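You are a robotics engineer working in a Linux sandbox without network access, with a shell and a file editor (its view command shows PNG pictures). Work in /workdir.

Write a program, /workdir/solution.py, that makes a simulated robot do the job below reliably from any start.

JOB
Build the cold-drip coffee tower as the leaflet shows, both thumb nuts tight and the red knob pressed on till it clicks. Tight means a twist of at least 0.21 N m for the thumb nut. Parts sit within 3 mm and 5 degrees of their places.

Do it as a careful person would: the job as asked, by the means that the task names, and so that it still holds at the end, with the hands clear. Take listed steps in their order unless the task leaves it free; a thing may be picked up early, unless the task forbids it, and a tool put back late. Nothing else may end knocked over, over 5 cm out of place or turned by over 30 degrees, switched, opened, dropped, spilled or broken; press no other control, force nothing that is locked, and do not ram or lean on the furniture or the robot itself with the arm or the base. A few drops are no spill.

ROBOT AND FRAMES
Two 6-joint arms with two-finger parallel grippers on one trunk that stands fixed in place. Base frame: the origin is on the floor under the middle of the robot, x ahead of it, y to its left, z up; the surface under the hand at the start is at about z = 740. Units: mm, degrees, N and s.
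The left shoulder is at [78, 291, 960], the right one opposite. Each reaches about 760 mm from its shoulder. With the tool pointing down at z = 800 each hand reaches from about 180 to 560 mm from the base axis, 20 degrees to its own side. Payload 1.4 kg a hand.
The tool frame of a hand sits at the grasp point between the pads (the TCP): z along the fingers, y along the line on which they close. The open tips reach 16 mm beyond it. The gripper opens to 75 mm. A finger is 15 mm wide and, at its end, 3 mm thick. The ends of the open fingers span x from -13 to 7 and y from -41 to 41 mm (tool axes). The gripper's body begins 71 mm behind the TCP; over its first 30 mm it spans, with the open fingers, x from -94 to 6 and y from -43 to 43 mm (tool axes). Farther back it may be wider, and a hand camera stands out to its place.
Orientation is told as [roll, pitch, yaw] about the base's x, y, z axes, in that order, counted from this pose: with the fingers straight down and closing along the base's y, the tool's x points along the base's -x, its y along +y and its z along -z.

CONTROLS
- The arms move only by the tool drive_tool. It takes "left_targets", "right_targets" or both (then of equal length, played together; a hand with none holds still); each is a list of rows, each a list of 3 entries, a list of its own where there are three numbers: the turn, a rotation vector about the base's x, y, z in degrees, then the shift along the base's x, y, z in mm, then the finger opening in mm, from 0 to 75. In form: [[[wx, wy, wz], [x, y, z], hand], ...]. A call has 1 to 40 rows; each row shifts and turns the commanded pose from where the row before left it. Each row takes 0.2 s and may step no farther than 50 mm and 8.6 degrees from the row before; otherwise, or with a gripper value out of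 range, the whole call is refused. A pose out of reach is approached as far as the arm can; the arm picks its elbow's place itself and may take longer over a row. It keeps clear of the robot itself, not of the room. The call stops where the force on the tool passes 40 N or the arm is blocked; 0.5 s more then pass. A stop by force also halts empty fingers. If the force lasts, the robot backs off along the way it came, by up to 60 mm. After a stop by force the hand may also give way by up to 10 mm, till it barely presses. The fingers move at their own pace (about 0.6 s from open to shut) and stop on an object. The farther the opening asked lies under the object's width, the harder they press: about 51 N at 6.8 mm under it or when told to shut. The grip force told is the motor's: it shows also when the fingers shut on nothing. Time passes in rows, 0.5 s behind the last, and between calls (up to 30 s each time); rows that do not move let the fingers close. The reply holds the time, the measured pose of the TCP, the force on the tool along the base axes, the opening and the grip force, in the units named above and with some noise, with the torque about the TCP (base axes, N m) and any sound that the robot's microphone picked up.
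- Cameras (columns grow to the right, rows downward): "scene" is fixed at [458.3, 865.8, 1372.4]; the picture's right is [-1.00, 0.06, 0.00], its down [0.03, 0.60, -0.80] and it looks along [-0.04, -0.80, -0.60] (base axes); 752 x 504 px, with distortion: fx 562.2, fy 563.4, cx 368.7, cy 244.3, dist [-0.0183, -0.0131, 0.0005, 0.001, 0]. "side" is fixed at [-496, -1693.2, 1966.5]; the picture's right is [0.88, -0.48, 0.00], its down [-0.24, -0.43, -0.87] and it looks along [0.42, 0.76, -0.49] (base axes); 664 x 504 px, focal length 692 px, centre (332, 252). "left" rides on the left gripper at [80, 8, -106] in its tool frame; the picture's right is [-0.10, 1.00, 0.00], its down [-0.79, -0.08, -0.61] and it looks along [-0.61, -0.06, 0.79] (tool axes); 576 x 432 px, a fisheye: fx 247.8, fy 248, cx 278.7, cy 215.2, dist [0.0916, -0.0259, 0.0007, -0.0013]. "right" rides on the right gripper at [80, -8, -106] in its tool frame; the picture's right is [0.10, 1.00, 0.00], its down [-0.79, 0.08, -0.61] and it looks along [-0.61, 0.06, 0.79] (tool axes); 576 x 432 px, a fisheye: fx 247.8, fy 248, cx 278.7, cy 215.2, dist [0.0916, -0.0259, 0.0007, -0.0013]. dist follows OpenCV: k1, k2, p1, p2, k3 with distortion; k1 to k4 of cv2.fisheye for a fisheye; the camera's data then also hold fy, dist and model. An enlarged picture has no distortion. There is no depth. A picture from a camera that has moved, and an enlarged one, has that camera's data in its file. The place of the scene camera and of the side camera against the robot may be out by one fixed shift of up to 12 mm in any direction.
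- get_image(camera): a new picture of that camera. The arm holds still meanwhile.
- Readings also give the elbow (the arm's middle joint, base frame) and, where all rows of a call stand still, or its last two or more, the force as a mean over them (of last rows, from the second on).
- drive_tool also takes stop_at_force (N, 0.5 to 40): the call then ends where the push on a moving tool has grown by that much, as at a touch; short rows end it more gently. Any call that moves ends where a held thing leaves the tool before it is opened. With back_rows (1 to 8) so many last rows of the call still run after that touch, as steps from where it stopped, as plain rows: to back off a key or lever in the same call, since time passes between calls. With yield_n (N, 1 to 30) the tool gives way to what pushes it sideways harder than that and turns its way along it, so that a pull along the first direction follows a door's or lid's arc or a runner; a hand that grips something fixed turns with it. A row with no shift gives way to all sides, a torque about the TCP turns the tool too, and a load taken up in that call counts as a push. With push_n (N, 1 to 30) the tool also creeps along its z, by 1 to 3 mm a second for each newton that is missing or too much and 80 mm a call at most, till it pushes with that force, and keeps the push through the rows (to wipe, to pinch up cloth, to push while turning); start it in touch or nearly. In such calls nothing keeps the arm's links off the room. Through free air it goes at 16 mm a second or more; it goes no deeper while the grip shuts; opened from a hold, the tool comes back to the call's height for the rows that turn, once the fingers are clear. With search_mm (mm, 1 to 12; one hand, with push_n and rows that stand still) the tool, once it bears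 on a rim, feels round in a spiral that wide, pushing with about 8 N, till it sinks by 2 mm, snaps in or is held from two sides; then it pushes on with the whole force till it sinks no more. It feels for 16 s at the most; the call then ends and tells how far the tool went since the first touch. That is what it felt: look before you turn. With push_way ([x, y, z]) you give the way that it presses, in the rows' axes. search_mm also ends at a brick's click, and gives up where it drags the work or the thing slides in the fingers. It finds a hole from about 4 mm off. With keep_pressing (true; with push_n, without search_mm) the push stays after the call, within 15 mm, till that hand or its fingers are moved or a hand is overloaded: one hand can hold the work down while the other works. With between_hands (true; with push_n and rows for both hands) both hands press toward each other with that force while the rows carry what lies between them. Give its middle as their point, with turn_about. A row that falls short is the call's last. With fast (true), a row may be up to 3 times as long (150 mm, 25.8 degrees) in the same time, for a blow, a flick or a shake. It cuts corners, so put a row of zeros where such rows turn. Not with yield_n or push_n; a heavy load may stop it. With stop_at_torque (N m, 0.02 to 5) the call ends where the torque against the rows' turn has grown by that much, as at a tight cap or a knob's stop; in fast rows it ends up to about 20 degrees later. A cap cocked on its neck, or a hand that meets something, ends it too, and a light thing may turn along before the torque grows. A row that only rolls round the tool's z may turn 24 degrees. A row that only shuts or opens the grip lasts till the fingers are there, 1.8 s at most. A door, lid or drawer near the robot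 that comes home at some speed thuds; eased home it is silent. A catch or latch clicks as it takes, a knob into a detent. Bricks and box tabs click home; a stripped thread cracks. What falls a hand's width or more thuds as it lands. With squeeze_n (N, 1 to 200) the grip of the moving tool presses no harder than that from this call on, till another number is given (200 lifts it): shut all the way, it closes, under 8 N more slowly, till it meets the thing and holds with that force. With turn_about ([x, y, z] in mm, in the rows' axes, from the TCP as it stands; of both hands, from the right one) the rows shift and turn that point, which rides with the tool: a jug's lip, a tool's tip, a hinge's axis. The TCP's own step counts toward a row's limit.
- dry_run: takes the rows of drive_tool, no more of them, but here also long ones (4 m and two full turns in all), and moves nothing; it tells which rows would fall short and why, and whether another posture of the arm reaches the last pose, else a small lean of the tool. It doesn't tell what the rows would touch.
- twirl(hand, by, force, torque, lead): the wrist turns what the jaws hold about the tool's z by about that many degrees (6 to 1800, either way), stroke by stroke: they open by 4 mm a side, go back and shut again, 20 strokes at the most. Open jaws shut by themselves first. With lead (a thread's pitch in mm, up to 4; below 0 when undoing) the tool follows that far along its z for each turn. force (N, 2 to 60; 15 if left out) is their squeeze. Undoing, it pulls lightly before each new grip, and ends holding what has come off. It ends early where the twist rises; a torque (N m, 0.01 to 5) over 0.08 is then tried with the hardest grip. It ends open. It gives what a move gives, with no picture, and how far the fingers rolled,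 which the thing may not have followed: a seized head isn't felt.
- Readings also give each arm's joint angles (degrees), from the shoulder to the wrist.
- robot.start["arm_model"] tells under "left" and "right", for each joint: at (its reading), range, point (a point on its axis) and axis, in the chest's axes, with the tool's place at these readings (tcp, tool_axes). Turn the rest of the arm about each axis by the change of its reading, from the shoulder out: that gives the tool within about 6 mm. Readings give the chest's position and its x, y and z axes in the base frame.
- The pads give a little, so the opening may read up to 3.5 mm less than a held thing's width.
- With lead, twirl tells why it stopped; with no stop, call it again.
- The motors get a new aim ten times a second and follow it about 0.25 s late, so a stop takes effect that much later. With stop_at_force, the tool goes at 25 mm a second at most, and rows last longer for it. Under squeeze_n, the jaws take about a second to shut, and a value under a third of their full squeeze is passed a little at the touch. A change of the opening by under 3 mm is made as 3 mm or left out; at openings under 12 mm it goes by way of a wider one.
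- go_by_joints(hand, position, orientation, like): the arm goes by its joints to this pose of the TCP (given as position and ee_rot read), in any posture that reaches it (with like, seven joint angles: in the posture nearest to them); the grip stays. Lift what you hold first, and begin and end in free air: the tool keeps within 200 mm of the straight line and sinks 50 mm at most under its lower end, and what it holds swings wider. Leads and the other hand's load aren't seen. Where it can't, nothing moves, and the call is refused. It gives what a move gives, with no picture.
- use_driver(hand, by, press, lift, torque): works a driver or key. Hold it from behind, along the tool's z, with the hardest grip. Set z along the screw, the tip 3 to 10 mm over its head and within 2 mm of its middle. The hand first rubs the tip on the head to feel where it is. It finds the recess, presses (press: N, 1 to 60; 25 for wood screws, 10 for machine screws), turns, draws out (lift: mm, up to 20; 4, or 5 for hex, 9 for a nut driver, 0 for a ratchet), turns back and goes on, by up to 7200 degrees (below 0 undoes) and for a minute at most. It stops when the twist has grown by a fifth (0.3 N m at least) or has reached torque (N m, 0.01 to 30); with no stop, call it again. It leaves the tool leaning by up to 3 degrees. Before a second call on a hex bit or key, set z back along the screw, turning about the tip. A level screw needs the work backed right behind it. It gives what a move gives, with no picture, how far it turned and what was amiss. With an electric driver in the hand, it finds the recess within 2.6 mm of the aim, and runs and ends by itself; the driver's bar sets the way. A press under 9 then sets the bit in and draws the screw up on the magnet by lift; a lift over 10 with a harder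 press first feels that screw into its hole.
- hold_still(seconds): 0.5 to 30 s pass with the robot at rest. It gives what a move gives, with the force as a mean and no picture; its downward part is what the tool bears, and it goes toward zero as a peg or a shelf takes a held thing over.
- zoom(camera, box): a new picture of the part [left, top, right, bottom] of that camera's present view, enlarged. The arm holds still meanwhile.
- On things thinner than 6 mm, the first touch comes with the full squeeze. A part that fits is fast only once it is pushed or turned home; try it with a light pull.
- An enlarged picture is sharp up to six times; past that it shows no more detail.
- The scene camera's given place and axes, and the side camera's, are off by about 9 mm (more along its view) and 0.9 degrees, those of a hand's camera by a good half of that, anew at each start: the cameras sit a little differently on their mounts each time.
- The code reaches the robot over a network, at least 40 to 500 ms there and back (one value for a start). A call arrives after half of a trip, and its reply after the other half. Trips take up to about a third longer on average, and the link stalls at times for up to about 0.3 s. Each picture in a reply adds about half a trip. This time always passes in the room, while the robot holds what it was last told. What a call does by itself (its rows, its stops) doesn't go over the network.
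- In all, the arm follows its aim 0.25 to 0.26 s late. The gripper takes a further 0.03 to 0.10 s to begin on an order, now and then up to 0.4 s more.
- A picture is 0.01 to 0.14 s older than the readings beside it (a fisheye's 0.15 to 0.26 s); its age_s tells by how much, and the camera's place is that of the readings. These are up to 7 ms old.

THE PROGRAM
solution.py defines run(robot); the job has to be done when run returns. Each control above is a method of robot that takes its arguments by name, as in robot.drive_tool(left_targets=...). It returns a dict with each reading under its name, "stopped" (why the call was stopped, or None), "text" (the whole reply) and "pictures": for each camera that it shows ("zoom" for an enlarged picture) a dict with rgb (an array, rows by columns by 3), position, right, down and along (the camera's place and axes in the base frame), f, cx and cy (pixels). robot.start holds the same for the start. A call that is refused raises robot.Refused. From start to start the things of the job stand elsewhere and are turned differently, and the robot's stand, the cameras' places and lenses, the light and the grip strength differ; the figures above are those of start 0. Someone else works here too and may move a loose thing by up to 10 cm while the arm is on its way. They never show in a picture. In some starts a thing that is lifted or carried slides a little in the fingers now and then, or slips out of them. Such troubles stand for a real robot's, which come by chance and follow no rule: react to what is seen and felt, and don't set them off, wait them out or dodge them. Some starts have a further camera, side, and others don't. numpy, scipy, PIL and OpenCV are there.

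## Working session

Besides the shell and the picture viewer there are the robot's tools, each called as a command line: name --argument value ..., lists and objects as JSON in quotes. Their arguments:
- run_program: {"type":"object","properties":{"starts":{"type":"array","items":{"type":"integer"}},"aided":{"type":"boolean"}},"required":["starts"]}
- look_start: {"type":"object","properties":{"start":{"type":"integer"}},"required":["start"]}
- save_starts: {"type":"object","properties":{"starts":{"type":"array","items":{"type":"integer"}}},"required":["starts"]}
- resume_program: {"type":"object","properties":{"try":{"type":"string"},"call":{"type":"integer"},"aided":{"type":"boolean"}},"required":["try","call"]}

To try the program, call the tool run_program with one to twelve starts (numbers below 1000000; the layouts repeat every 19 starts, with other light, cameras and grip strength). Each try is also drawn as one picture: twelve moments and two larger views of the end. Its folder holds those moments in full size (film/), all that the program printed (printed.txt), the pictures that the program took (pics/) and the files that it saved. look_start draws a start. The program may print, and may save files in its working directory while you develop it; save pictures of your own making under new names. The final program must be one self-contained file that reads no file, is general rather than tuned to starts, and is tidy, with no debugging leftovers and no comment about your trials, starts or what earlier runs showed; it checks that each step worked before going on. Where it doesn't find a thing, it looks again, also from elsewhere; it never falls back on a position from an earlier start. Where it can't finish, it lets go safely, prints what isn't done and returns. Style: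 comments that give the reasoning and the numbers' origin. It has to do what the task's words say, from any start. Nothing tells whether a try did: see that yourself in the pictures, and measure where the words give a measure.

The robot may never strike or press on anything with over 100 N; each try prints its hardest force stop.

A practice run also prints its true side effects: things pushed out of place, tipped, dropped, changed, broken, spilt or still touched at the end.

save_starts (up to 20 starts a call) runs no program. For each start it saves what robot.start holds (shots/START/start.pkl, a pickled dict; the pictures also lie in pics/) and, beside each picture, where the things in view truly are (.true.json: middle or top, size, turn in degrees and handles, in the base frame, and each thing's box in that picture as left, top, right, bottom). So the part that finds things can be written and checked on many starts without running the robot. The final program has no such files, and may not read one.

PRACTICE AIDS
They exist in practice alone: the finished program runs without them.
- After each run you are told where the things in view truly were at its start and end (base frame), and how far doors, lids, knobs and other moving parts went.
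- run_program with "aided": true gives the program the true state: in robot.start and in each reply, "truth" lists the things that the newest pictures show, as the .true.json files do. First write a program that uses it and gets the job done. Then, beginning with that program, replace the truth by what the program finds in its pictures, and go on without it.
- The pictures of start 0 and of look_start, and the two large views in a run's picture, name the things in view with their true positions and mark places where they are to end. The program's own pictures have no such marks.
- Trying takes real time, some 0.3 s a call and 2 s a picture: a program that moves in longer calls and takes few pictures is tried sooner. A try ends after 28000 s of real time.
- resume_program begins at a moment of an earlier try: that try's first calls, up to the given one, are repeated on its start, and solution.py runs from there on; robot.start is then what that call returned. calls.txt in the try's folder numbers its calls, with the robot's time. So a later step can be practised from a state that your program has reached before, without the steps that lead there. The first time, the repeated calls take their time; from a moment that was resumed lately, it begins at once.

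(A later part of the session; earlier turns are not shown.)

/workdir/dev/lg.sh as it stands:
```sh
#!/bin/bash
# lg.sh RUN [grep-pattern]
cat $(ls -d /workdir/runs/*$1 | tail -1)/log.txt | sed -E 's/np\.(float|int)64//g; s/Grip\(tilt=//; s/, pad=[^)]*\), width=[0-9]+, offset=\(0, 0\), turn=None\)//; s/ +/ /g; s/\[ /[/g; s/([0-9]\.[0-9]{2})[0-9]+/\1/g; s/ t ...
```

```bash
cd /workdir && W=200 dev/lg.sh 038_start15 'lead|carried|stood|moved|TROUBLE|check|DONE|skim' | head -70; python3 dev/q11.py 038_start15
```

```text
[141 r135] lead [(array([3.9 , -1.83, 2.16, 0.3 , 0.6 , 0.01]), array([-0.21, -1.28, -5.39])), (array([5.22, 1.14, -0.16, -0.63, 1.09, 0.08]), array([0.02, 2.46, -5.01]))]
[142 r137] lead [(array([2.29, -1.57, -0.59, 0.33, 0.9 , -0.06]), array([0.14, -1.58, -6.15])), (array([3.3 , 2.89, -1.27, -0.79, 0.89, -0.07]), array([0.42, 0.96, -4.97]))]
[143 r138] lead [(array([1.7 , -0.64, -1.39, 0.16, 0.7 , -0.14]), array([0.89, -3.68, -4.86])), (array([2.26, 2.01, -1.25, -0.6 , 0.59, -0.01]), array([-0.08, 1.86, -3.13]))]
[144 r139] lead [(array([1.16, 0.73, 0.38, 0.03, -0. , -0.07]), array([1. , -2.58, -4.5 ])), (array([1.12, 0.75, -0.24, 0.01, 0.29, -0.06]), array([-0.58, 1.22, -3.35]))]
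[145 r140] carried dict_values([array([0.16, -0.54, -0.01, -1.66, -0.64, 0.34]), array([-0.29, 0.19, -0.01, -3.03, 1.74, -0.15])]) [array([-0.11, -0.88, -0.89, 0.02, 0.05, 0.09]), array([1.63, -0.14, 
[146 r143] stood [array([-1.25, -2. , -0.83, 0.25, 0.2 , -0.18]), array([0.2 , -0.25, -2.18, -0.42, 0.32, -0.03])]
[146 r143] moved [array([296.8 , 60.37]), array([296.76, -63.56])] [7.8, 7.8]
[231 r256] check True [1.14 -0.49 -1.4 1.19 1.73 -0. ] [0.6 0.42 0.54 0.36 0.52 1. ]
[231 r256] DONE long 2 truth [([492.0, 425.0, 800.0], -90.0, 0), ([287.0, 57.0, 808.0], 159.0, 0)] base [([287.0, -5.0, 852.0], -91.0, 0)]
[312 r366] check True [0.78 0.39 -1.18 -0.1 2.48 -0.01] [0.71 0.13 0.5 0.13 0.59 1. ]
[312 r366] DONE long 1 truth [([286.0, -69.0, 808.0], -173.0, 0), ([282.0, 55.0, 808.0], 161.0, 0)] base [([284.0, -7.0, 852.0], -88.0, 0)]
[375 r455] check True [0.01 0.97 0.82 0.11 -0.25 0.02] [0.14 0.13 0.1 0.12 0.13 1. ]
[375 r455] DONE carafe truth [([283.0, -7.0, 795.0], 166.0, 0)] base [([284.0, -7.0, 852.0], -88.0, 0)]
[493 r591] check True [-0.45 0.53 0.65 0.19 0.13 -0.14] [0.12 0.08 0.11 0.15 0.1 0.08]
[493 r591] DONE shelf 1 truth [([284.0, -8.0, 864.0], 92.0, 0), ([647.0, 215.0, 746.0], -69.0, 0)] base [([284.0, -7.0, 852.0], -88.0, 0)]
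long 2     15:[0.3 1. 0.1]16
long 1     15:[1.2 0.1 0. ]18
carafe     15:[0.8 0.1 0.7]8
shelf 1    15:[0.8 1.3 0.6 0.2]12
cup        
mesh       
short 2    
short 1    
disc       
shelf 2    
collar     
nut 1      
nut 2      
reservoir  
valve      
lid        
knob       
```

```bash
cd /workdir && cat dev/src/00_head.py dev/src/10_geometry.py dev/src/20_shapes.py
```

```text
"""Build the cold-drip coffee tower in the order of its leaflet."""
import collections
import contextlib
import functools
import itertools

import cv2
import numpy as np
from scipy.sparse.csgraph import dijkstra
from scipy.spatial import ConvexHull
from scipy.spatial.distance import cdist

TABLE = 740.0       # height of the work top, from the task
OPEN = 75.0         # the gripper's widest opening


class Trouble(Exception):
    """A step did not work out."""


# ---------------------------------------------------------------------------
# Geometry. Poses are 4 x 4 matrices; lengths are in mm and angles in degrees.
# ---------------------------------------------------------------------------

def rot(vector):
    return cv2.Rodrigues(np.radians(np.asarray(vector, float)))[0]


def rotvec(R):
    sine = np.array([R[2, 1] - R[1, 2], R[0, 2] - R[2, 0], R[1, 0] - R[0, 1]]) / 2
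    size, cosine = np.linalg.norm(sine), (np.trace(R) - 1) / 2
    if size < 1e-4 and cosine < 0:
        return np.degrees(cv2.Rodrigues(np.ascontiguousarray(R))[0].ravel())
    return np.degrees(sine * (np.arctan2(size, cosine) / size if size > 1e-12 else 1))


def frame(*axes):
    """The rotation nearest to three rounded axes."""
    left, _, right = np.linalg.svd(np.array(axes, float).T)
    return left @ right


def pose(place=(0, 0, 0), R=None):
    T = np.eye(4)
    T[:3, 3] = place
    if R is not None:
        T[:3, :3] = R
    return T


def upright(x, y, yaw=0, z=TABLE):
    return pose((x, y, z), rot((0, 0, yaw)))


def inverse(T):
    return pose(-T[:3, :3].T @ T[:3, 3], T[:3, :3].T)


def carry(T, points):
    return np.asarray(points, float) @ T[:3, :3].T + T[:3, 3]


def carry_balls(T, balls):
    """Balls are rows of x, y, z and radius."""
    return np.c_[carry(T, balls[:, :3]), balls[:, 3]]


def nudged(T, twist):
    """T shifted and turned by six numbers given in its own axes."""
    return T @ pose(twist[:3], rot(twist[3:]))


def twist_between(A, B):
    D = inverse(A) @ B
    return np.r_[D[:3, 3], rotvec(D[:3, :3])]


def shifted(T, shift):
    return pose(T[:3, 3] + shift, T[:3, :3])


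def raised(T, height):
    return shifted(T, (0, 0, height))


def gap(A, B):
    """Distance and angle between two poses."""
    twist = twist_between(A, B)
    return np.linalg.norm(twist[:3]), np.linalg.norm(twist[3:])


def between(A, B, step, turn):
    """Evenly spaced poses after A up to B, at most step mm and turn degrees apart."""
    count = int(max(1, *np.ceil(np.divide(gap(A, B), (step, turn)))))
    return [nudged(A, twist_between(A, B) * (i + 1) / count) for i in range(count)]


def unit(vector):
    return np.asarray(vector, float) / np.linalg.norm(vector)


def yaw_of(T):
    return np.degrees(np.arctan2(T[1, 0], T[0, 0]))


def lean_of(T):
    return np.degrees(np.arccos(np.clip(T[2, 2], -1, 1)))


def wrapped(angle, period=360):
    return (angle + period / 2) % period - period / 2


DOWN = np.diag([-1.0, 1.0, -1.0])       # the tool's axes at roll = pitch = yaw = 0


def attitude(heading, tilt):
    """Tool axes with level jaws, the fingers tilted from straight down toward the heading."""
    return rot((0, 0, heading)) @ rot((0, -tilt, 0)) @ DOWN


def rectangle(x0, x1, y0, y1, *heights):
    return [(x, y, z) for z in heights for x, y in ((x0, y0), (x1, y0), (x1, y1), (x0, y1))]


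def ring(radius, z, x=0.0, count=12):
    angle = np.arange(count) * 2 * np.pi / count
    return np.c_[x + radius * np.cos(angle), radius * np.sin(angle), np.full(count, float(z))]


def slab_distance(size, T, points):
    """How far points (x, y) lie outside a level rectangle at the pose T."""
    local = np.abs((points - T[:2, 3]) @ T[:2, :2])
    return np.linalg.norm(np.maximum(local - np.divide(size[:2], 2), 0), axis=-1)


class Hull:
    """A convex solid, kept as its bounding planes."""

    def __init__(self, corners):
        self.hull = ConvexHull(corners)
        self.planes = np.unique(self.hull.equations.round(5), axis=0)

    def skin(self, step):
        """Its corners, and points about step mm apart on the edges of its triangles."""
        corners = self.hull.points
        points = list(corners[self.hull.vertices])
        for i, j in {tuple(sorted(pair)) for face in self.hull.simplices for pair in itertools.combinations(face, 2)}:
            for point in np.linspace(corners[i], corners[j], int(np.linalg.norm(corners[i] - corners[j]) / step) + 2):
                if cdist([point], points).min() > 0.7 * step:
                    points.append(point)
        return np.array(points)

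    def distance(self, points):
        """Negative inside; never more than the true distance outside."""
        return (points @ self.planes[:, :3].T + self.planes[:, 3]).max(axis=-1)

    def hides(self, points, eye, swell):
        """Which sight lines from the points to the eye pass through the swollen solid."""
        start = points @ self.planes[:, :3].T + self.planes[:, 3] - swell
        slope = (eye - points) @ self.planes[:, :3].T
        slope[np.abs(slope) < 1e-9] = 1e-9
        enter = np.where(slope < 0, -start / slope, 0).max(axis=1)
        leave = np.where(slope > 0, -start / slope, 1).min(axis=1)
        return np.maximum(enter, 0) < np.minimum(leave, 1)


class Tube:
    """An upright hollow cylinder on the x axis of its part."""

    def __init__(self, bore, radius, z0, z1, x=0.0):
        self.bore, self.radius, self.z0, self.z1, self.x = bore, radius, z0, z1, x
        self.middle = (z0 + z1) / 2

    def hides(self, points, eye, swell):
        way = eye - points
        way[np.abs(way) < 1e-9] = 1e-9
        ends = (np.array([[self.z0 - swell], [self.z1 + swell]]) - points[:, 2]) / way[:, 2]
        first, last = np.maximum(ends.min(axis=0), 0), np.minimum(ends.max(axis=0), 1)
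        start, way = points[:, :2] - (self.x, 0), way[:, :2]
        nearest = np.clip(-(start * way).sum(axis=1) / (way * way).sum(axis=1), first, last)
        reach = [np.linalg.norm(start + t[:, None] * way, axis=1) for t in (nearest, first, last)]
        return ((first < last) & (reach[0] < self.radius + swell)
                & (np.maximum(reach[1], reach[2]) > self.bore - swell))

    def outline(self, eye):
        """The two lines along which the wall turns away from the eye."""
        across = eye[:2] - (self.x, 0)
        distance = np.linalg.norm(across)
        if self.z1 - self.z0 < 5 or distance < self.radius + 1:
            return []
        angles = np.arctan2(across[1], across[0]) + np.arccos(self.radius / distance) * np.array([1, -1])
        feet = np.c_[self.x + self.radius * np.cos(angles), self.radius * np.sin(angles)]
        return [((*foot, self.z0 + 1), (*foot, self.z1 - 1)) for foot in feet]

    def balls(self):
        """Balls that stand for the solid in clearance checks."""
        if self.radius < 10:
            heights = np.linspace(self.z0 + 2, self.z1 - 2, int((self.z1 - self.z0) / 6) + 2)
            return np.array([(self.x, 0, z, self.radius) for z in heights])
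        heights = np.linspace(self.z0, self.z1, int((self.z1 - self.z0) / 10) + 2)
        points = [ring(self.radius, z, self.x, int(self.radius * 0.8)) for z in heights]
        points += [ring(r, self.z1, self.x, int(r * 0.7) + 1) for r in np.arange(self.radius - 9, self.bore, -9)]
        return np.pad(np.vstack(points), ((0, 0), (0, 1)))


# ---------------------------------------------------------------------------
# The things of the job. Sizes were measured in close-up pictures; each part's
# origin is the middle of its foot.
# ---------------------------------------------------------------------------

class Shape:
    """What a part looks like (circles, lines), what it hides (solids) and the room it takes."""

    def __init__(self, tubes=(), circles=(), lines=(), slab=None, rounding=0, feet=0, glass=(), leans=(0, 90, 180)):
        self.tubes = [Tube(*tube) for tube in tubes]
        self.circles, self.lines, self.solids = list(circles), list(lines), list(self.tubes)
        self.slab, self.rounding = slab, rounding
        self.walls = self.tubes + [Tube(*tube) for tube in glass]
        self.leans = (0,) if slab else leans        # how it can come to rest, free or against something
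        self.waist = max(self.walls, key=lambda wall: wall.radius * (wall.z1 - wall.z0), default=None)
        balls = [wall.balls() for wall in self.walls]
        if slab:
            x, y, z = np.divide(slab, (2, 2, 1)) - rounding
            self.corners = np.array(rectangle(-x, x, -y, y, feet + rounding, z))
            self.solids.append(Hull(self.corners))
            balls.append([(u, v, slab[2] - 2, 2) for u in np.linspace(2 - slab[0] / 2, slab[0] / 2 - 2, slab[0] // 10)
                          for v in np.linspace(2 - slab[1] / 2, slab[1] / 2 - 2, slab[1] // 10 + 1)])
        self.balls = np.vstack(balls) if balls else np.zeros((0, 4))
        self.height = max([wall.z1 for wall in self.walls] + [slab[2] if slab else 0])
        self.radius = max(np.hypot(self.balls[:, 0], self.balls[:, 1]) + self.balls[:, 3], default=0)
        self.extent = np.hypot(self.radius, self.height / 2) + 2

    def resting(self, lean):
        """The pose in which the part rests with its waist over the origin and its axis leaning toward x."""
        if lean == 0:
            return np.eye(4)
        R = rot((0, lean, 0))
        lowest = min(R[2] @ (wall.radius, 0, z) for wall in self.walls for z in (wall.z0, wall.z1))
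        return pose((-R[0, 2] * self.waist.middle, 0, -lowest), R)

    def slab_lines(self, eye):
        """A sharp slab shows all its level edges; a rounded one only its outline."""
        for i in range(8 if self.slab else 0):
            a, b = self.corners[i], self.corners[i // 4 * 4 + (i + 1) % 4]
            outward = unit(np.cross(b - a, eye - a))
            sides = (self.corners - a) @ outward
            if not self.rounding or min(sides.max(), -sides.min()) < 1e-6:
                yield np.array([a, b]) - np.sign(sides.sum()) * self.rounding * outward

    def edges(self, eye, step):
        """Points about step mm apart on the edges that the eye sees, and their directions."""
        points, ways = [], []
        for radius, z, *x in self.circles:
            count = int(max(10, 2 * np.pi * radius / step))
            points.append(ring(radius, z, *x, count=count))
            ways.append(np.cross((0, 0, 1), ring(1, 0, count=count)))
        for a, b in [*self.lines, *self.slab_lines(eye), *(line for tube in self.tubes for line in tube.outline(eye))]:
            way = np.subtract(b, a)
            count = int(max(2, np.linalg.norm(way) / step))
            points.append(a + np.outer((np.arange(count) + 0.5) / count, way))
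            ways.append(np.tile(unit(way), (count, 1)))
        points, ways = np.vstack(points), np.vstack(ways)
        seen = ~self.hides(points, eye, -0.15)
        return points[seen], ways[seen]

    def hides(self, points, eye, swell):
        hidden = np.zeros(len(points), bool)
        for solid in self.solids:
            hidden |= solid.hides(points, eye, swell)
        return hidden


def cap(spigot, bore):
    """A 56 mm flange on a 7 mm spigot, with 1 mm chamfers: shower disc, collar and lid."""
    return Shape(tubes=[(bore, 28, 7, 16), (bore + 1, 27, 16, 17), (bore, spigot, 0, 7)],
                 circles=[(28, 7), (28, 16), (27, 17), (bore + 1, 17), (bore, 16), (spigot, 0.7)])


def vessel(neck, shoulder, height, band, leans, circles=()):
    """Clear glass shows faintly and hides nothing; the cameras go mostly by its coloured band."""
    radius, low, high = band
    return Shape(tubes=[(radius - 0.1, radius, low + 0.8, high - 0.8)], circles=[(radius, low), (radius, high), *circles],
                 glass=[(neck - 3, neck, 0, shoulder), (25, 28, shoulder, height)], leans=leans)


def spacer(height):
    return Shape(tubes=[(4.5, 9, 0, height)], leans=(0, 90),
                 circles=[(radius, z) for radius in (9, 4.9) for z in (0.3, height - 0.3)])


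SLAB, ROD, ROD_TOP = 18, 62, 224        # the base: its slab's top, rods from the middle, their top
LEAFLET_TOP = (170, 243)            # an A3 sheet leans back this far and stands this high
RACK_SLOTS = {"valve": 100, "short 1": 50, "short 2": 0, "long 1": -50, "long 2": -100}

# Polished rods mirror their surroundings at the very edge, so 8 mm ones look 7.6 mm thick.
SHAPES = {
    "base": Shape(slab=(170, 100, SLAB), rounding=2.5, feet=2,
                  tubes=[(29.6, 32.5, SLAB - 1, SLAB + 3.5)] + [(0, 3.8, SLAB, ROD_TOP - 1, x) for x in (-ROD, ROD)],
                  circles=[(radius, SLAB + z) for radius in (29.6, 32.5) for z in (0, 3.8)]
                  + [(2.8, ROD_TOP, x) for x in (-ROD, ROD)]),
    "shelf": Shape(slab=(160, 56, 12), circles=[(19.7, 12), (4.4, 12, -ROD), (4.4, 12, ROD)]),
    "long": spacer(100),
    "short": spacer(70),
    "carafe": vessel(28, 5, 74, (28.1, 39, 57.5), (0, 55, 72, 90, 180), [(28, 74), (25.5, 74), (25.5, 3.5)]),
    "cup": vessel(19.2, 26, 66, (28.4, 54, 64), (0, 52, 70, 90, 180)),
    "reservoir": vessel(14.4, 24, 78, (28.4, 64, 76), (0, 58, 74, 90, 180)),
    "mesh": Shape(tubes=[(0, 24, 0, 3), (0, 3, 3, 18), (0, 6.5, 18, 27.5)],
                  circles=[(24, 0.2), (24, 3), (20, 3), (6.5, 18), (6, 28)], leans=(0, 125.5, 180)),
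    "disc": cap(24.4, 3),
    "collar": cap(19.2, 15),
    "lid": cap(24.4, 4.6),
    "nut": Shape(tubes=[(4.5, 14, 4, 14), (4.5, 8.6, 0, 4)], circles=[(14, 14), (14, 4), (4.5, 14), (8.6, 0)]),
    "valve": Shape(tubes=[(0, 3.8, 0, 97)], circles=[(2.8, 98)], leans=(0, 90)),
    "knob": Shape(tubes=[(0, 12, 0, 13), (0, 11, 13, 14)], circles=[(12, 0), (12, 13), (11, 14)]),
    "rack": Shape(slab=(250, 64, 10), circles=[(11, 35, RACK_SLOTS["valve"])],      # a socket and four pegs
                  tubes=[(5, 11, 10, 35, x) if name == "valve" else (0, 3.5, 10, 30, x)
                         for name, x in RACK_SLOTS.items()]),
    "leaflet": Shape(lines=[((0, y, 2), (LEAFLET_TOP[0], y, LEAFLET_TOP[1])) for y in (-210, 210)]),
}

# The leaflet's order, with each part's place on the base: x along the rods' line and the height of its
# foot. Its gates are the things that it has to pass, with the height at which the foot meets each.
Step = collections.namedtuple("Step", "x foot gates")
RODS = [("base", ROD_TOP)]
SHOULDERS = [("base", 212.5)]       # under their threads the rods get thicker, and a shelf's sharp holes catch there
STEPS = {
    "long 2": Step(ROD, SLAB, RODS),
    "long 1": Step(-ROD, SLAB, RODS),
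    "carafe": Step(0, SLAB, [("base", 125), ("base", 22)]),       # at 125 the hand comes between the rods
    "shelf 1": Step(0, 118, RODS + SHOULDERS),
    "cup": Step(0, 104, [("shelf 1", 130)]),
    "mesh": Step(0, 133, [("cup", 170)]),
    "short 2": Step(ROD, 130, RODS),
    "short 1": Step(-ROD, 130, RODS),
    "disc": Step(0, 163, [("cup", 170)]),
    "shelf 2": Step(0, 200, RODS + SHOULDERS),
    "collar": Step(0, 205, [("shelf 2", 212)]),
    "nut 1": Step(ROD, 212, RODS),
    "nut 2": Step(-ROD, 212, RODS),
    "reservoir": Step(0, 198, [("collar", 222)]),
    "valve": Step(0, 202, [("reservoir", 276), ("reservoir", 225)]),
    "lid": Step(0, 269, [("valve", 300), ("reservoir", 276)]),
    "knob": Step(0, 290.2, [("valve", 300)]),
}

# A finger's outline as its own camera sees it, in tool axes with y counted outward from the pad.
FINGER_OUTLINE = [(-48.5, 2.2, -32), (-36.9, 1.3, -20), (-17.5, 0, 1.4), (-4.8, 0, 15.4),
                  (5.5, 0, 15.4), (5.9, 2.7, 16), (6, 7.6, -11.6), (6.1, 12.6, -24)]


def fingers_shape(opening):
    outlines = [(np.array(FINGER_OUTLINE) + (0, opening / 2, 0)) * (1, side, 1) for side in (1, -1)]
    return Shape(lines=[line for outline in outlines for line in itertools.pairwise(outline)])


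# The hand in tool axes, from the task's figures and from pictures by the other hand.
# A finger's rows give z, its back edge's x and its thickness; its front edge is at x = 6.
FINGER = [(16, -5, 3), (0, -19, 6), (-12, -31, 8), (-24, -43, 13), (-35, -57, 19), (-47, -92, 25), (-62, -95, 26)]
HOUSING = [Hull(rectangle(-95, 7, -46, 46, -57, -82)),
           Hull(np.vstack([ring(31, z, -44, 8) for z in (-80, -195)])),     # motors
           Hull(rectangle(-95, -70, -17, 17, -80, -107))]
CAMERA_MOUNT = [Hull(rectangle(-15, 75, -14, 14, -110, -124)), Hull(rectangle(70, 104, -24, 24, -98, -132))]
FINGER_HULLS = {side: [Hull([corner for z, back, thick in rows
                             for corner in rectangle(back, 6, 0, side * thick, z)])
                       for rows in (FINGER[:3], FINGER[2:5], FINGER[4:])] for side in (1, -1)}


def hand_solids(opening, camera=True):
    """The hand's convex pieces, each with its shift along the tool's y."""
    return ([(hull, side * opening / 2) for side, hulls in FINGER_HULLS.items() for hull in hulls]
            + [(hull, 0) for hull in HOUSING + CAMERA_MOUNT * camera])


@functools.cache
def skin_of(hull, step):
    return np.pad(hull.skin(step), ((0, 0), (0, 1)))


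def hand_balls(opening, step=14):
    """Points all over the hand, as balls without size."""
    return np.vstack([skin_of(hull, step) + (0, y, 0, 0) for hull, y in hand_solids(opening)])


def hand_gap(opening, balls):
    """The least gap between the hand and balls that are given in its tool axes."""
    return min((hull.distance(balls[:, :3] - (0, y, 0)) - balls[:, 3]).min(initial=60)
               for hull, y in hand_solids(opening))
```

```bash
cd /workdir && cat dev/src/30_chain.py dev/src/40_vision.py
```

```text
# ---------------------------------------------------------------------------
# Kinematics and the running estimate
# ---------------------------------------------------------------------------

class Chain:
    """Closed-form kinematics of one arm, set up from robot.start["arm_model"].

    Its six angles are: swivel about the vertical, three pitches (shoulder, elbow, wrist)
    and the wrist's sideways bend and roll. Each differs from a joint reading only by a
    sign and a constant.
    """

    def __init__(self, model, chest):
        joints = [0, 1, 3, 4, 5, 6]     # the third of the seven readings is a dummy
        points, axes = np.array(model["point"])[joints] + chest, np.array(model["axis"])[joints]
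        tool = pose(np.add(model["tcp"], chest), frame(*model["tool_axes"]))
        wrist = points[5] + axes[5] * ((points[4] - points[5]) @ axes[5])   # the last two axes meet here
        self.foot = np.r_[points[0, :2], points[1, 2]]
        self.shoulder = np.linalg.norm(points[1] - self.foot)
        self.links = np.linalg.norm(np.diff([*points[1:4], wrist], axis=0), axis=1)
        self.wrist = carry(inverse(tool), wrist)
        self.start = tool
        sense = np.sign([axes[0, 2], 1, 1, 1, axes[4] @ np.cross(axes[3], tool[:3, 2]), axes[5] @ tool[:3, 2]])
        ranges = np.array(model["range"])[joints] - np.array(model["at"])[joints, None]
        self.low, self.high = np.sort(self.angles(tool)[0][:, None] + sense[:, None] * ranges, axis=1).T

    def angles(self, T):
        """The angles for a tool pose, and by how many mm the arm could stretch farther."""
        wrist = carry(T, self.wrist) - self.foot
        swivel = np.degrees(np.arctan2(wrist[1], wrist[0]))
        R = rot((0, 0, -swivel)) @ T[:3, :3]
        pitch = np.arctan2(R[0, 2], R[2, 2]) % (2 * np.pi)
        upper, fore, last = self.links
        out = np.hypot(wrist[0], wrist[1]) - self.shoulder - last * np.sin(pitch)
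        up = wrist[2] - last * np.cos(pitch)
        elbow = np.arccos(np.clip((out ** 2 + up ** 2 - upper ** 2 - fore ** 2) / (2 * upper * fore), -1, 1))
        shoulder = np.arctan2(out, up) - np.arctan2(fore * np.sin(elbow), upper + fore * np.cos(elbow))
        rest = [shoulder, elbow, pitch - shoulder - elbow, -np.arcsin(R[1, 2]), np.arctan2(R[1, 0], R[1, 1])]
        return np.r_[swivel, np.degrees(rest)], upper + fore - np.hypot(out, up)

    def joints(self, angles):
        """The places of shoulder, elbow, wrist pitch joint and wrist centre."""
        swivel, pitches = np.radians(angles[0]), np.radians(np.cumsum(angles[1:4]))
        out = self.shoulder + np.cumsum(np.r_[0, self.links * np.sin(pitches)])
        up = np.cumsum(np.r_[0, self.links * np.cos(pitches)])
        return self.foot + np.c_[out * np.cos(swivel), out * np.sin(swivel), up]

    def tool(self, angles):
        R = (rot((0, 0, angles[0])) @ rot((0, angles[1:4].sum(), 0))
             @ rot((angles[4], 0, 0)) @ rot((0, 0, angles[5])))
        return pose(self.joints(angles)[3] - R @ self.wrist, R)

    def balls(self, angles):
        """Balls that cover the links and the wrist's side motor."""
        shoulder, elbow, pitch, wrist = self.joints(angles)
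        side = rot((0, 0, angles[0])) @ rot((0, angles[1:4].sum(), 0)) @ (-1, 0, 0)
        centres = [*np.linspace(shoulder, elbow, 5), *np.linspace(elbow, pitch, 6)[1:],
                   wrist + 55 * side, pitch + 40 * side, wrist]
        return np.c_[centres, [50, 40, 40, 40, 55, 45, 40, 40, 40, 45, 42, 35, 36]]


class Belief:
    """One Gaussian over every unknown: the errors of arms and cameras, and the parts' places."""

    def __init__(self):
        self.mean, self.cov = np.zeros(0), np.zeros((0, 0))

    def add(self, sigma):
        slot = len(self.mean) + np.arange(len(sigma))
        self.mean, self.cov = np.pad(self.mean, (0, len(slot))), np.pad(self.cov, (0, len(slot)))
        self.loosen(slot, sigma)
        return slot

    def loosen(self, slot, sigma):
        self.cov[slot, slot] += np.square(sigma)

    def fade(self, slot, keep, sigma):
        """Keep only a share of what is known about these unknowns; sigma is their natural spread."""
        keep = np.broadcast_to(keep, len(slot))
        self.mean[slot] *= keep
        self.cov[slot] *= keep[:, None]
        self.cov[:, slot] *= keep
        self.loosen(slot, np.sqrt(1 - keep ** 2) * sigma)

    def slopes(self, function, slots):
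        """How the pose function(mean) moves, in its own axes, with each unknown."""
        centre, slopes = function(self.mean), np.zeros((6, len(self.mean)))
        for i in slots:
            mean = self.mean.copy()
            mean[i] += 0.01
            slopes[:, i] = twist_between(centre, function(mean)) / 0.01
        return slopes

    def update(self, slopes, information, pull):
        """Kalman update with a measurement of a pose, in information form."""
        cross = self.cov @ slopes.T
        gain = cross @ np.linalg.inv(np.eye(6) + information @ slopes @ cross)
        self.mean += gain @ pull
        self.cov -= gain @ information @ cross.T
        self.cov = (self.cov + self.cov.T) / 2


class Frame:
    """A pose under estimation: a nominal pose on a parent, corrected by six unknowns."""

    def __init__(self, belief):
        self.belief, self.slot = belief, belief.add(np.ones(6))
        self.parent = self.rest = None

    def put(self, parent, rest, sigma):
        self.parent, self.rest = parent, rest
        self.belief.fade(self.slot, 0.0, np.array(sigma))

    def relative(self, mean=None):
        return nudged(self.rest, (self.belief.mean if mean is None else mean)[self.slot])

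    def pose(self, mean=None):
        return self.parent.pose(mean) @ self.relative(mean) if self.parent else self.relative(mean)

    def slots(self):
        return np.r_[self.slot, self.parent.slots()] if self.parent else self.slot


class Body(Frame):
    """A thing that rests on the table (no parent), in a hand or on the tower."""

    def __init__(self, belief, name):
        super().__init__(belief)
        self.name, self.kind = name, name.split()[0]
        self.shape, self.rest, self.lost = SHAPES[self.kind], upright(450, 0), True

    def put(self, parent, rest, sigma):
        super().put(parent, rest, sigma)
        self.lost = False

    def lose(self):
        """The thing is no longer where it was; that place is kept only as the first one to look at."""
        self.put(None, self.pose(), np.zeros(6))
        self.lost = True

    def root(self):
        """What the thing ultimately rides on: a thing that rests on the table (itself, maybe), or an arm."""
        return self.parent.root() if isinstance(self.parent, Body) else self.parent or self

    def fallen(self):
        return self.parent is None and lean_of(self.pose()) > 45

    def footing(self):
        """The level frame on which the thing rests. Its x runs along a lying thing."""
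        T = self.pose()
        if not self.fallen():
            return T
        R = rot((0, 0, np.degrees(np.arctan2(T[1, 2], T[0, 2]))))
        return pose(T[:3, 3] - R @ self.shape.resting(lean_of(T))[:3, 3], R)

    def balls(self, T=None):
        return carry_balls(self.pose() if T is None else T, self.shape.balls)

    def middle(self):
        return carry(self.pose(), (0, 0, self.shape.height / 2))

    def distance(self, points):
        """How far points of the table (x, y) lie outside its footprint."""
        if self.shape.slab:
            return slab_distance(self.shape.slab, self.pose(), points)
        length = self.shape.height * np.sin(np.radians(lean_of(self.pose())))
        return slab_distance((length, 0), self.footing(), points) - self.shape.radius

    def doubt(self, shift, turn, rise=0.0, tip=0.0):
        """The thing may have slid or turned on what it rests on; or it may rest higher, or tipped."""
        spread = np.kron(np.eye(2), self.pose()[:3, :3].T) * (shift, shift, rise, tip, tip, turn)
        self.belief.cov[np.ix_(self.slot, self.slot)] += spread @ spread.T

    def doubt_grip(self, shift, turn):
        """The thing may have slid in the plane of the pads that hold it, or swung between them."""
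        hand = inverse(self.relative())
        along, across, deep = hand[:3, :3].T
        swing = np.r_[np.cross(carry(hand, self.parent.grip.pad), np.radians(across)), across]
        for twist in (np.r_[shift * along, 0, 0, 0], np.r_[shift * deep, 0, 0, 0], turn * swing):
            self.belief.cov[np.ix_(self.slot, self.slot)] += np.outer(twist, twist)

    def bounds(self, margin):
        """Points round the thing, for a camera to frame."""
        heights = (-margin, self.shape.height + margin)
        if self.shape.slab:
            x, y = np.divide(self.shape.slab[:2], 2) + margin
            return carry(self.pose(), rectangle(-x, x, -y, y, *heights))
        return carry(self.pose(), np.vstack([ring(self.shape.radius + margin, z) for z in heights]))


# ---------------------------------------------------------------------------
# Measuring in pictures: a part's edges are drawn where it is expected and
# pulled onto the edges that the picture shows.
# ---------------------------------------------------------------------------

class Lens:
    """Maps points in a camera's axes to the pixels of a fisheye picture or of an enlarged, undistorted one."""

    def __init__(self, picture):
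        self.focal = np.array([picture["f"], picture.get("fy", picture["f"])])
        self.centre = np.array([picture["cx"], picture["cy"]])
        self.size = np.array(picture["rgb"].shape[1::-1])
        self.dist = picture["dist"] if picture.get("model") == "fisheye" else None

    def pixels(self, points):
        flat, depth = points[..., :2], points[..., 2:]
        if self.dist is None:
            return self.centre + self.focal * np.clip(flat / np.maximum(depth, 1e-3), -5, 5)
        out = np.linalg.norm(flat, axis=-1, keepdims=True) + 1e-9
        angle = np.minimum(np.arctan2(out, depth), 1.5)
        return self.centre + self.focal * flat / out * angle * np.polyval([*self.dist[::-1], 1], angle ** 2)

    def shows(self, points, border=4):
        """In the picture, and within the 63 degrees past which a fisheye's image circle darkens."""
        pixels = self.pixels(points)
        return ((pixels > border).all(axis=-1) & (pixels < self.size - 1 - border).all(axis=-1)
                & (points[..., 2] > 0.45 * np.linalg.norm(points, axis=-1)))


def camera_pose(picture):
    return pose(picture["position"], frame(picture["right"], picture["down"], picture["along"]))


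class Camera(Frame):
    """A hand's camera. Its mount is off by a good half of a fixed camera's 9 mm and 0.9 degrees."""

    def __init__(self, arm, picture):
        super().__init__(arm.cell.belief)
        self.lens = Lens(picture)
        self.put(arm, inverse(arm.read) @ camera_pose(picture), [4, 4, 4, 0.35, 0.35, 0.35])

    def box(self, points):
        """The square to enlarge so that it holds the points, or None if they are out of view."""
        points = carry(inverse(self.pose()), points)
        pixels = self.lens.pixels(points[self.lens.shows(points)])
        if len(pixels) == 0:
            return None
        # Enlarging more than six times shows no more detail.
        half = np.clip(np.ptp(pixels, axis=0).max() / 2, self.lens.size[0] / 12, self.lens.size[1] / 2 - 1)
        middle = np.clip((pixels.min(axis=0) + pixels.max(axis=0)) / 2, half, self.lens.size - 1 - half)
        return [int(value) for value in (*(middle - half), *(middle + half))]


def sample(image, pixels, mode=cv2.INTER_LINEAR):
    pixels = pixels.astype(np.float32)
    return cv2.remap(image, pixels[..., 0], pixels[..., 1], mode, borderMode=cv2.BORDER_REPLICATE)


def blurred(image, sigma):
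    return cv2.GaussianBlur(image, (0, 0), sigma)


def doubled(normals):
    """Directions at twice their angle, so that light-to-dark and dark-to-light count alike."""
    x, y = normals[..., 0], normals[..., 1]
    return np.stack([x * x - y * y, 2 * x * y], axis=-1)


def edge_field(image, faint):
    """Each pixel's doubled edge normal, of length near 1 where the contrast is well over faint."""
    slopes = np.stack([cv2.Sobel(image, cv2.CV_32F, *order, scale=1 / 8) for order in ((1, 0), (0, 1))], axis=-1)
    field = doubled(slopes).sum(axis=2)
    return field / (np.linalg.norm(field, axis=-1, keepdims=True) + faint ** 2)


class View:
    """One picture. It is kept as log colour, in which neither exposure nor colour cast changes an edge."""

    FAINT = 0.035       # change of log colour per pixel that wood grain and noise stay under

    def __init__(self, camera, picture, reads):
        self.camera, self.lens, self.reads = camera, Lens(picture), reads
        self.image = blurred(np.log(picture["rgb"].astype(np.float32) + 16), 0.8)
        self.field, self.fields = edge_field(self.image, self.FAINT), {}

    def draw(self, T, points, ways):
        """Pixels and normals of edge points, and how the pixels move per mm or degree of the part."""
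        pixels = self.lens.pixels(carry(T, points))
        motion = np.stack([self.lens.pixels(carry(T, points + step)) - pixels for step in np.eye(3) * 0.1], 2) * 10
        tangents = np.einsum("nij,nj->ni", motion, ways)
        normals = tangents[:, ::-1] * (1, -1) / (np.linalg.norm(tangents, axis=1, keepdims=True) + 1e-9)
        return pixels, normals, np.dstack([motion, np.radians(np.cross(points[:, None], motion))])

    def agreement(self, pixels, normals, blur):
        """How well edges at these pixels lie along the picture's, to within blur pixels."""
        blur = 2 ** round(np.log2(max(blur, 1)))
        if blur not in self.fields:
            self.fields[blur] = blurred(self.field, blur).astype(np.float32)
        return np.einsum("...nk,nk->...n", sample(self.fields[blur], pixels), doubled(normals).astype(np.float32))

    def search(self, pixels, normals, motion, cov):
        """The twist that lays the drawn edges best on the picture's.

        Rods and rims have many parallel edges, each a false fit to get stuck on. So twists
        are drawn from all that the covariance allows, and the best breed in ever finer steps.
        """
        chance, root = self.camera.parent.cell.chance, np.linalg.cholesky(cov)
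        few = chance.permutation(len(pixels))[:130]
        pixels, normals, motion = pixels[few], normals[few], motion[few] @ root
        across = np.einsum("ni,nij->nj", normals, motion)
        spread = np.percentile(np.linalg.norm(across, axis=1), 85)
        motion = motion.reshape(-1, 6).T.astype(np.float32)
        draws = 1.5 * chance.normal(size=(int(np.clip(300 * spread, 600, 4000)), 6))
        for step in np.geomspace(max(spread / 3, 1.5), 0.7, 4 + int(spread > 10)):
            moved = pixels + (draws.astype(np.float32) @ motion).reshape(len(draws), -1, 2)
            score = np.maximum(self.agreement(moved, normals, step * 0.7), 0).mean(axis=1)
            order = np.argsort(-score * (1 - 0.004 * (draws ** 2).sum(axis=1)))     # ties go to the nearer one
            best = draws[order[0]]
            scatter = np.linalg.cholesky(np.linalg.inv(2 * np.eye(6) + across.T @ across / len(few) / (step / 2) ** 2))
            draws = draws[order[:40]]
            draws = np.vstack([draws, draws.repeat(25, axis=0) + chance.normal(size=(1000, 6)) @ scatter.T])
        return root @ best

    def nearest_edges(self, pixels, normals, sigma):
        """Along each normal: the offset to the picture's edge, and how sure that match is (0 to 1)."""
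        offsets = np.arange(-int(2.5 * sigma) - 2.5, int(2.5 * sigma) + 2.6, 0.5)
        lines = pixels[:, None] + offsets[:, None] * normals[:, None]
        aside = (normals[:, ::-1] * (1, -1))[:, None]
        profile = np.mean([sample(self.image, lines + k * aside, cv2.INTER_CUBIC) for k in (-1.5, 0, 1.5)], axis=0)
        contrast = np.linalg.norm(profile[:, 2:] - profile[:, :-2], axis=2)
        before, here, after = contrast[:, :-2], contrast[:, 1:-1], contrast[:, 2:]
        peak = (here > before) & (here >= after)
        offsets = offsets[2:-2] + peak * 0.25 * (before - after) / np.minimum(before + after - 2 * here, -1e-6)
        parallel = (sample(self.field, lines[:, 2:-2]) * doubled(normals)[:, None]).sum(axis=2)
        weights = peak * np.maximum(parallel, 0) * np.exp(-0.5 * (offsets / sigma) ** 2)
        total = weights.sum(axis=1)
        return (weights * offsets).sum(axis=1) / (total + 1e-9), np.minimum(total / 0.5, 1)

    def fit(self, T, cov, points, ways):
        """Fit a part that is expected at T (camera axes) with the given covariance.

        Returns what the picture tells about the part's twist from T, as information matrix
        and pull; then the fit's quality and surprise.
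        """
        cov = cov + 1e-6 * np.eye(6)
        prior = np.linalg.inv(cov)
        pixels, normals, motion = self.draw(T, points, ways)
        twist = self.search(pixels, normals, motion, cov)
        # Sizes are known to about 0.15 mm and edges to 0.3 px. These errors are shared by
        # neighbouring points, so all points together count as no more than 16.
        noise = np.hypot(0.3, 0.15 * self.lens.focal[0] / np.linalg.norm(carry(T, points), axis=1).mean())
        share = min(16 / len(points), 0.2)
        # Growing the part by 0.1 mm is a seventh unknown: it keeps size from passing for distance.
        outward = points - points.mean(axis=0)
        outward *= 0.1 / np.sqrt((outward ** 2).sum(axis=1).mean())
        for sigma in np.geomspace(max(3 * noise, 2.5), max(noise, 0.8), 5):
            pixels, normals, motion = self.draw(nudged(T, twist), points, ways)
            slopes = np.einsum("ni,nij->nj", normals, motion)
            offsets, sure = self.nearest_edges(pixels, normals, sigma)
            weights = sure * share / noise ** 2
            growth = (slopes[:, :3] * outward).sum(axis=1)
            mixed = slopes.T @ (weights * growth)
            weighted = slopes.T * weights - np.outer(mixed, weights * growth) / (1 + weights @ growth ** 2)
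            information, pull = weighted @ slopes, weighted @ (offsets + slopes @ twist)
            twist = np.linalg.solve(information + prior, pull)
        return information, pull, sure.mean(), np.sqrt(twist @ prior @ twist)


# A measurement of a pose. Quality is the share of the drawn edges that found an edge, surprise
# how many standard deviations it lies from the expected pose, share how much of it is in view, and
# count how many edge points that makes.
Fit = collections.namedtuple("Fit", "information pull quality surprise slopes share count")
```

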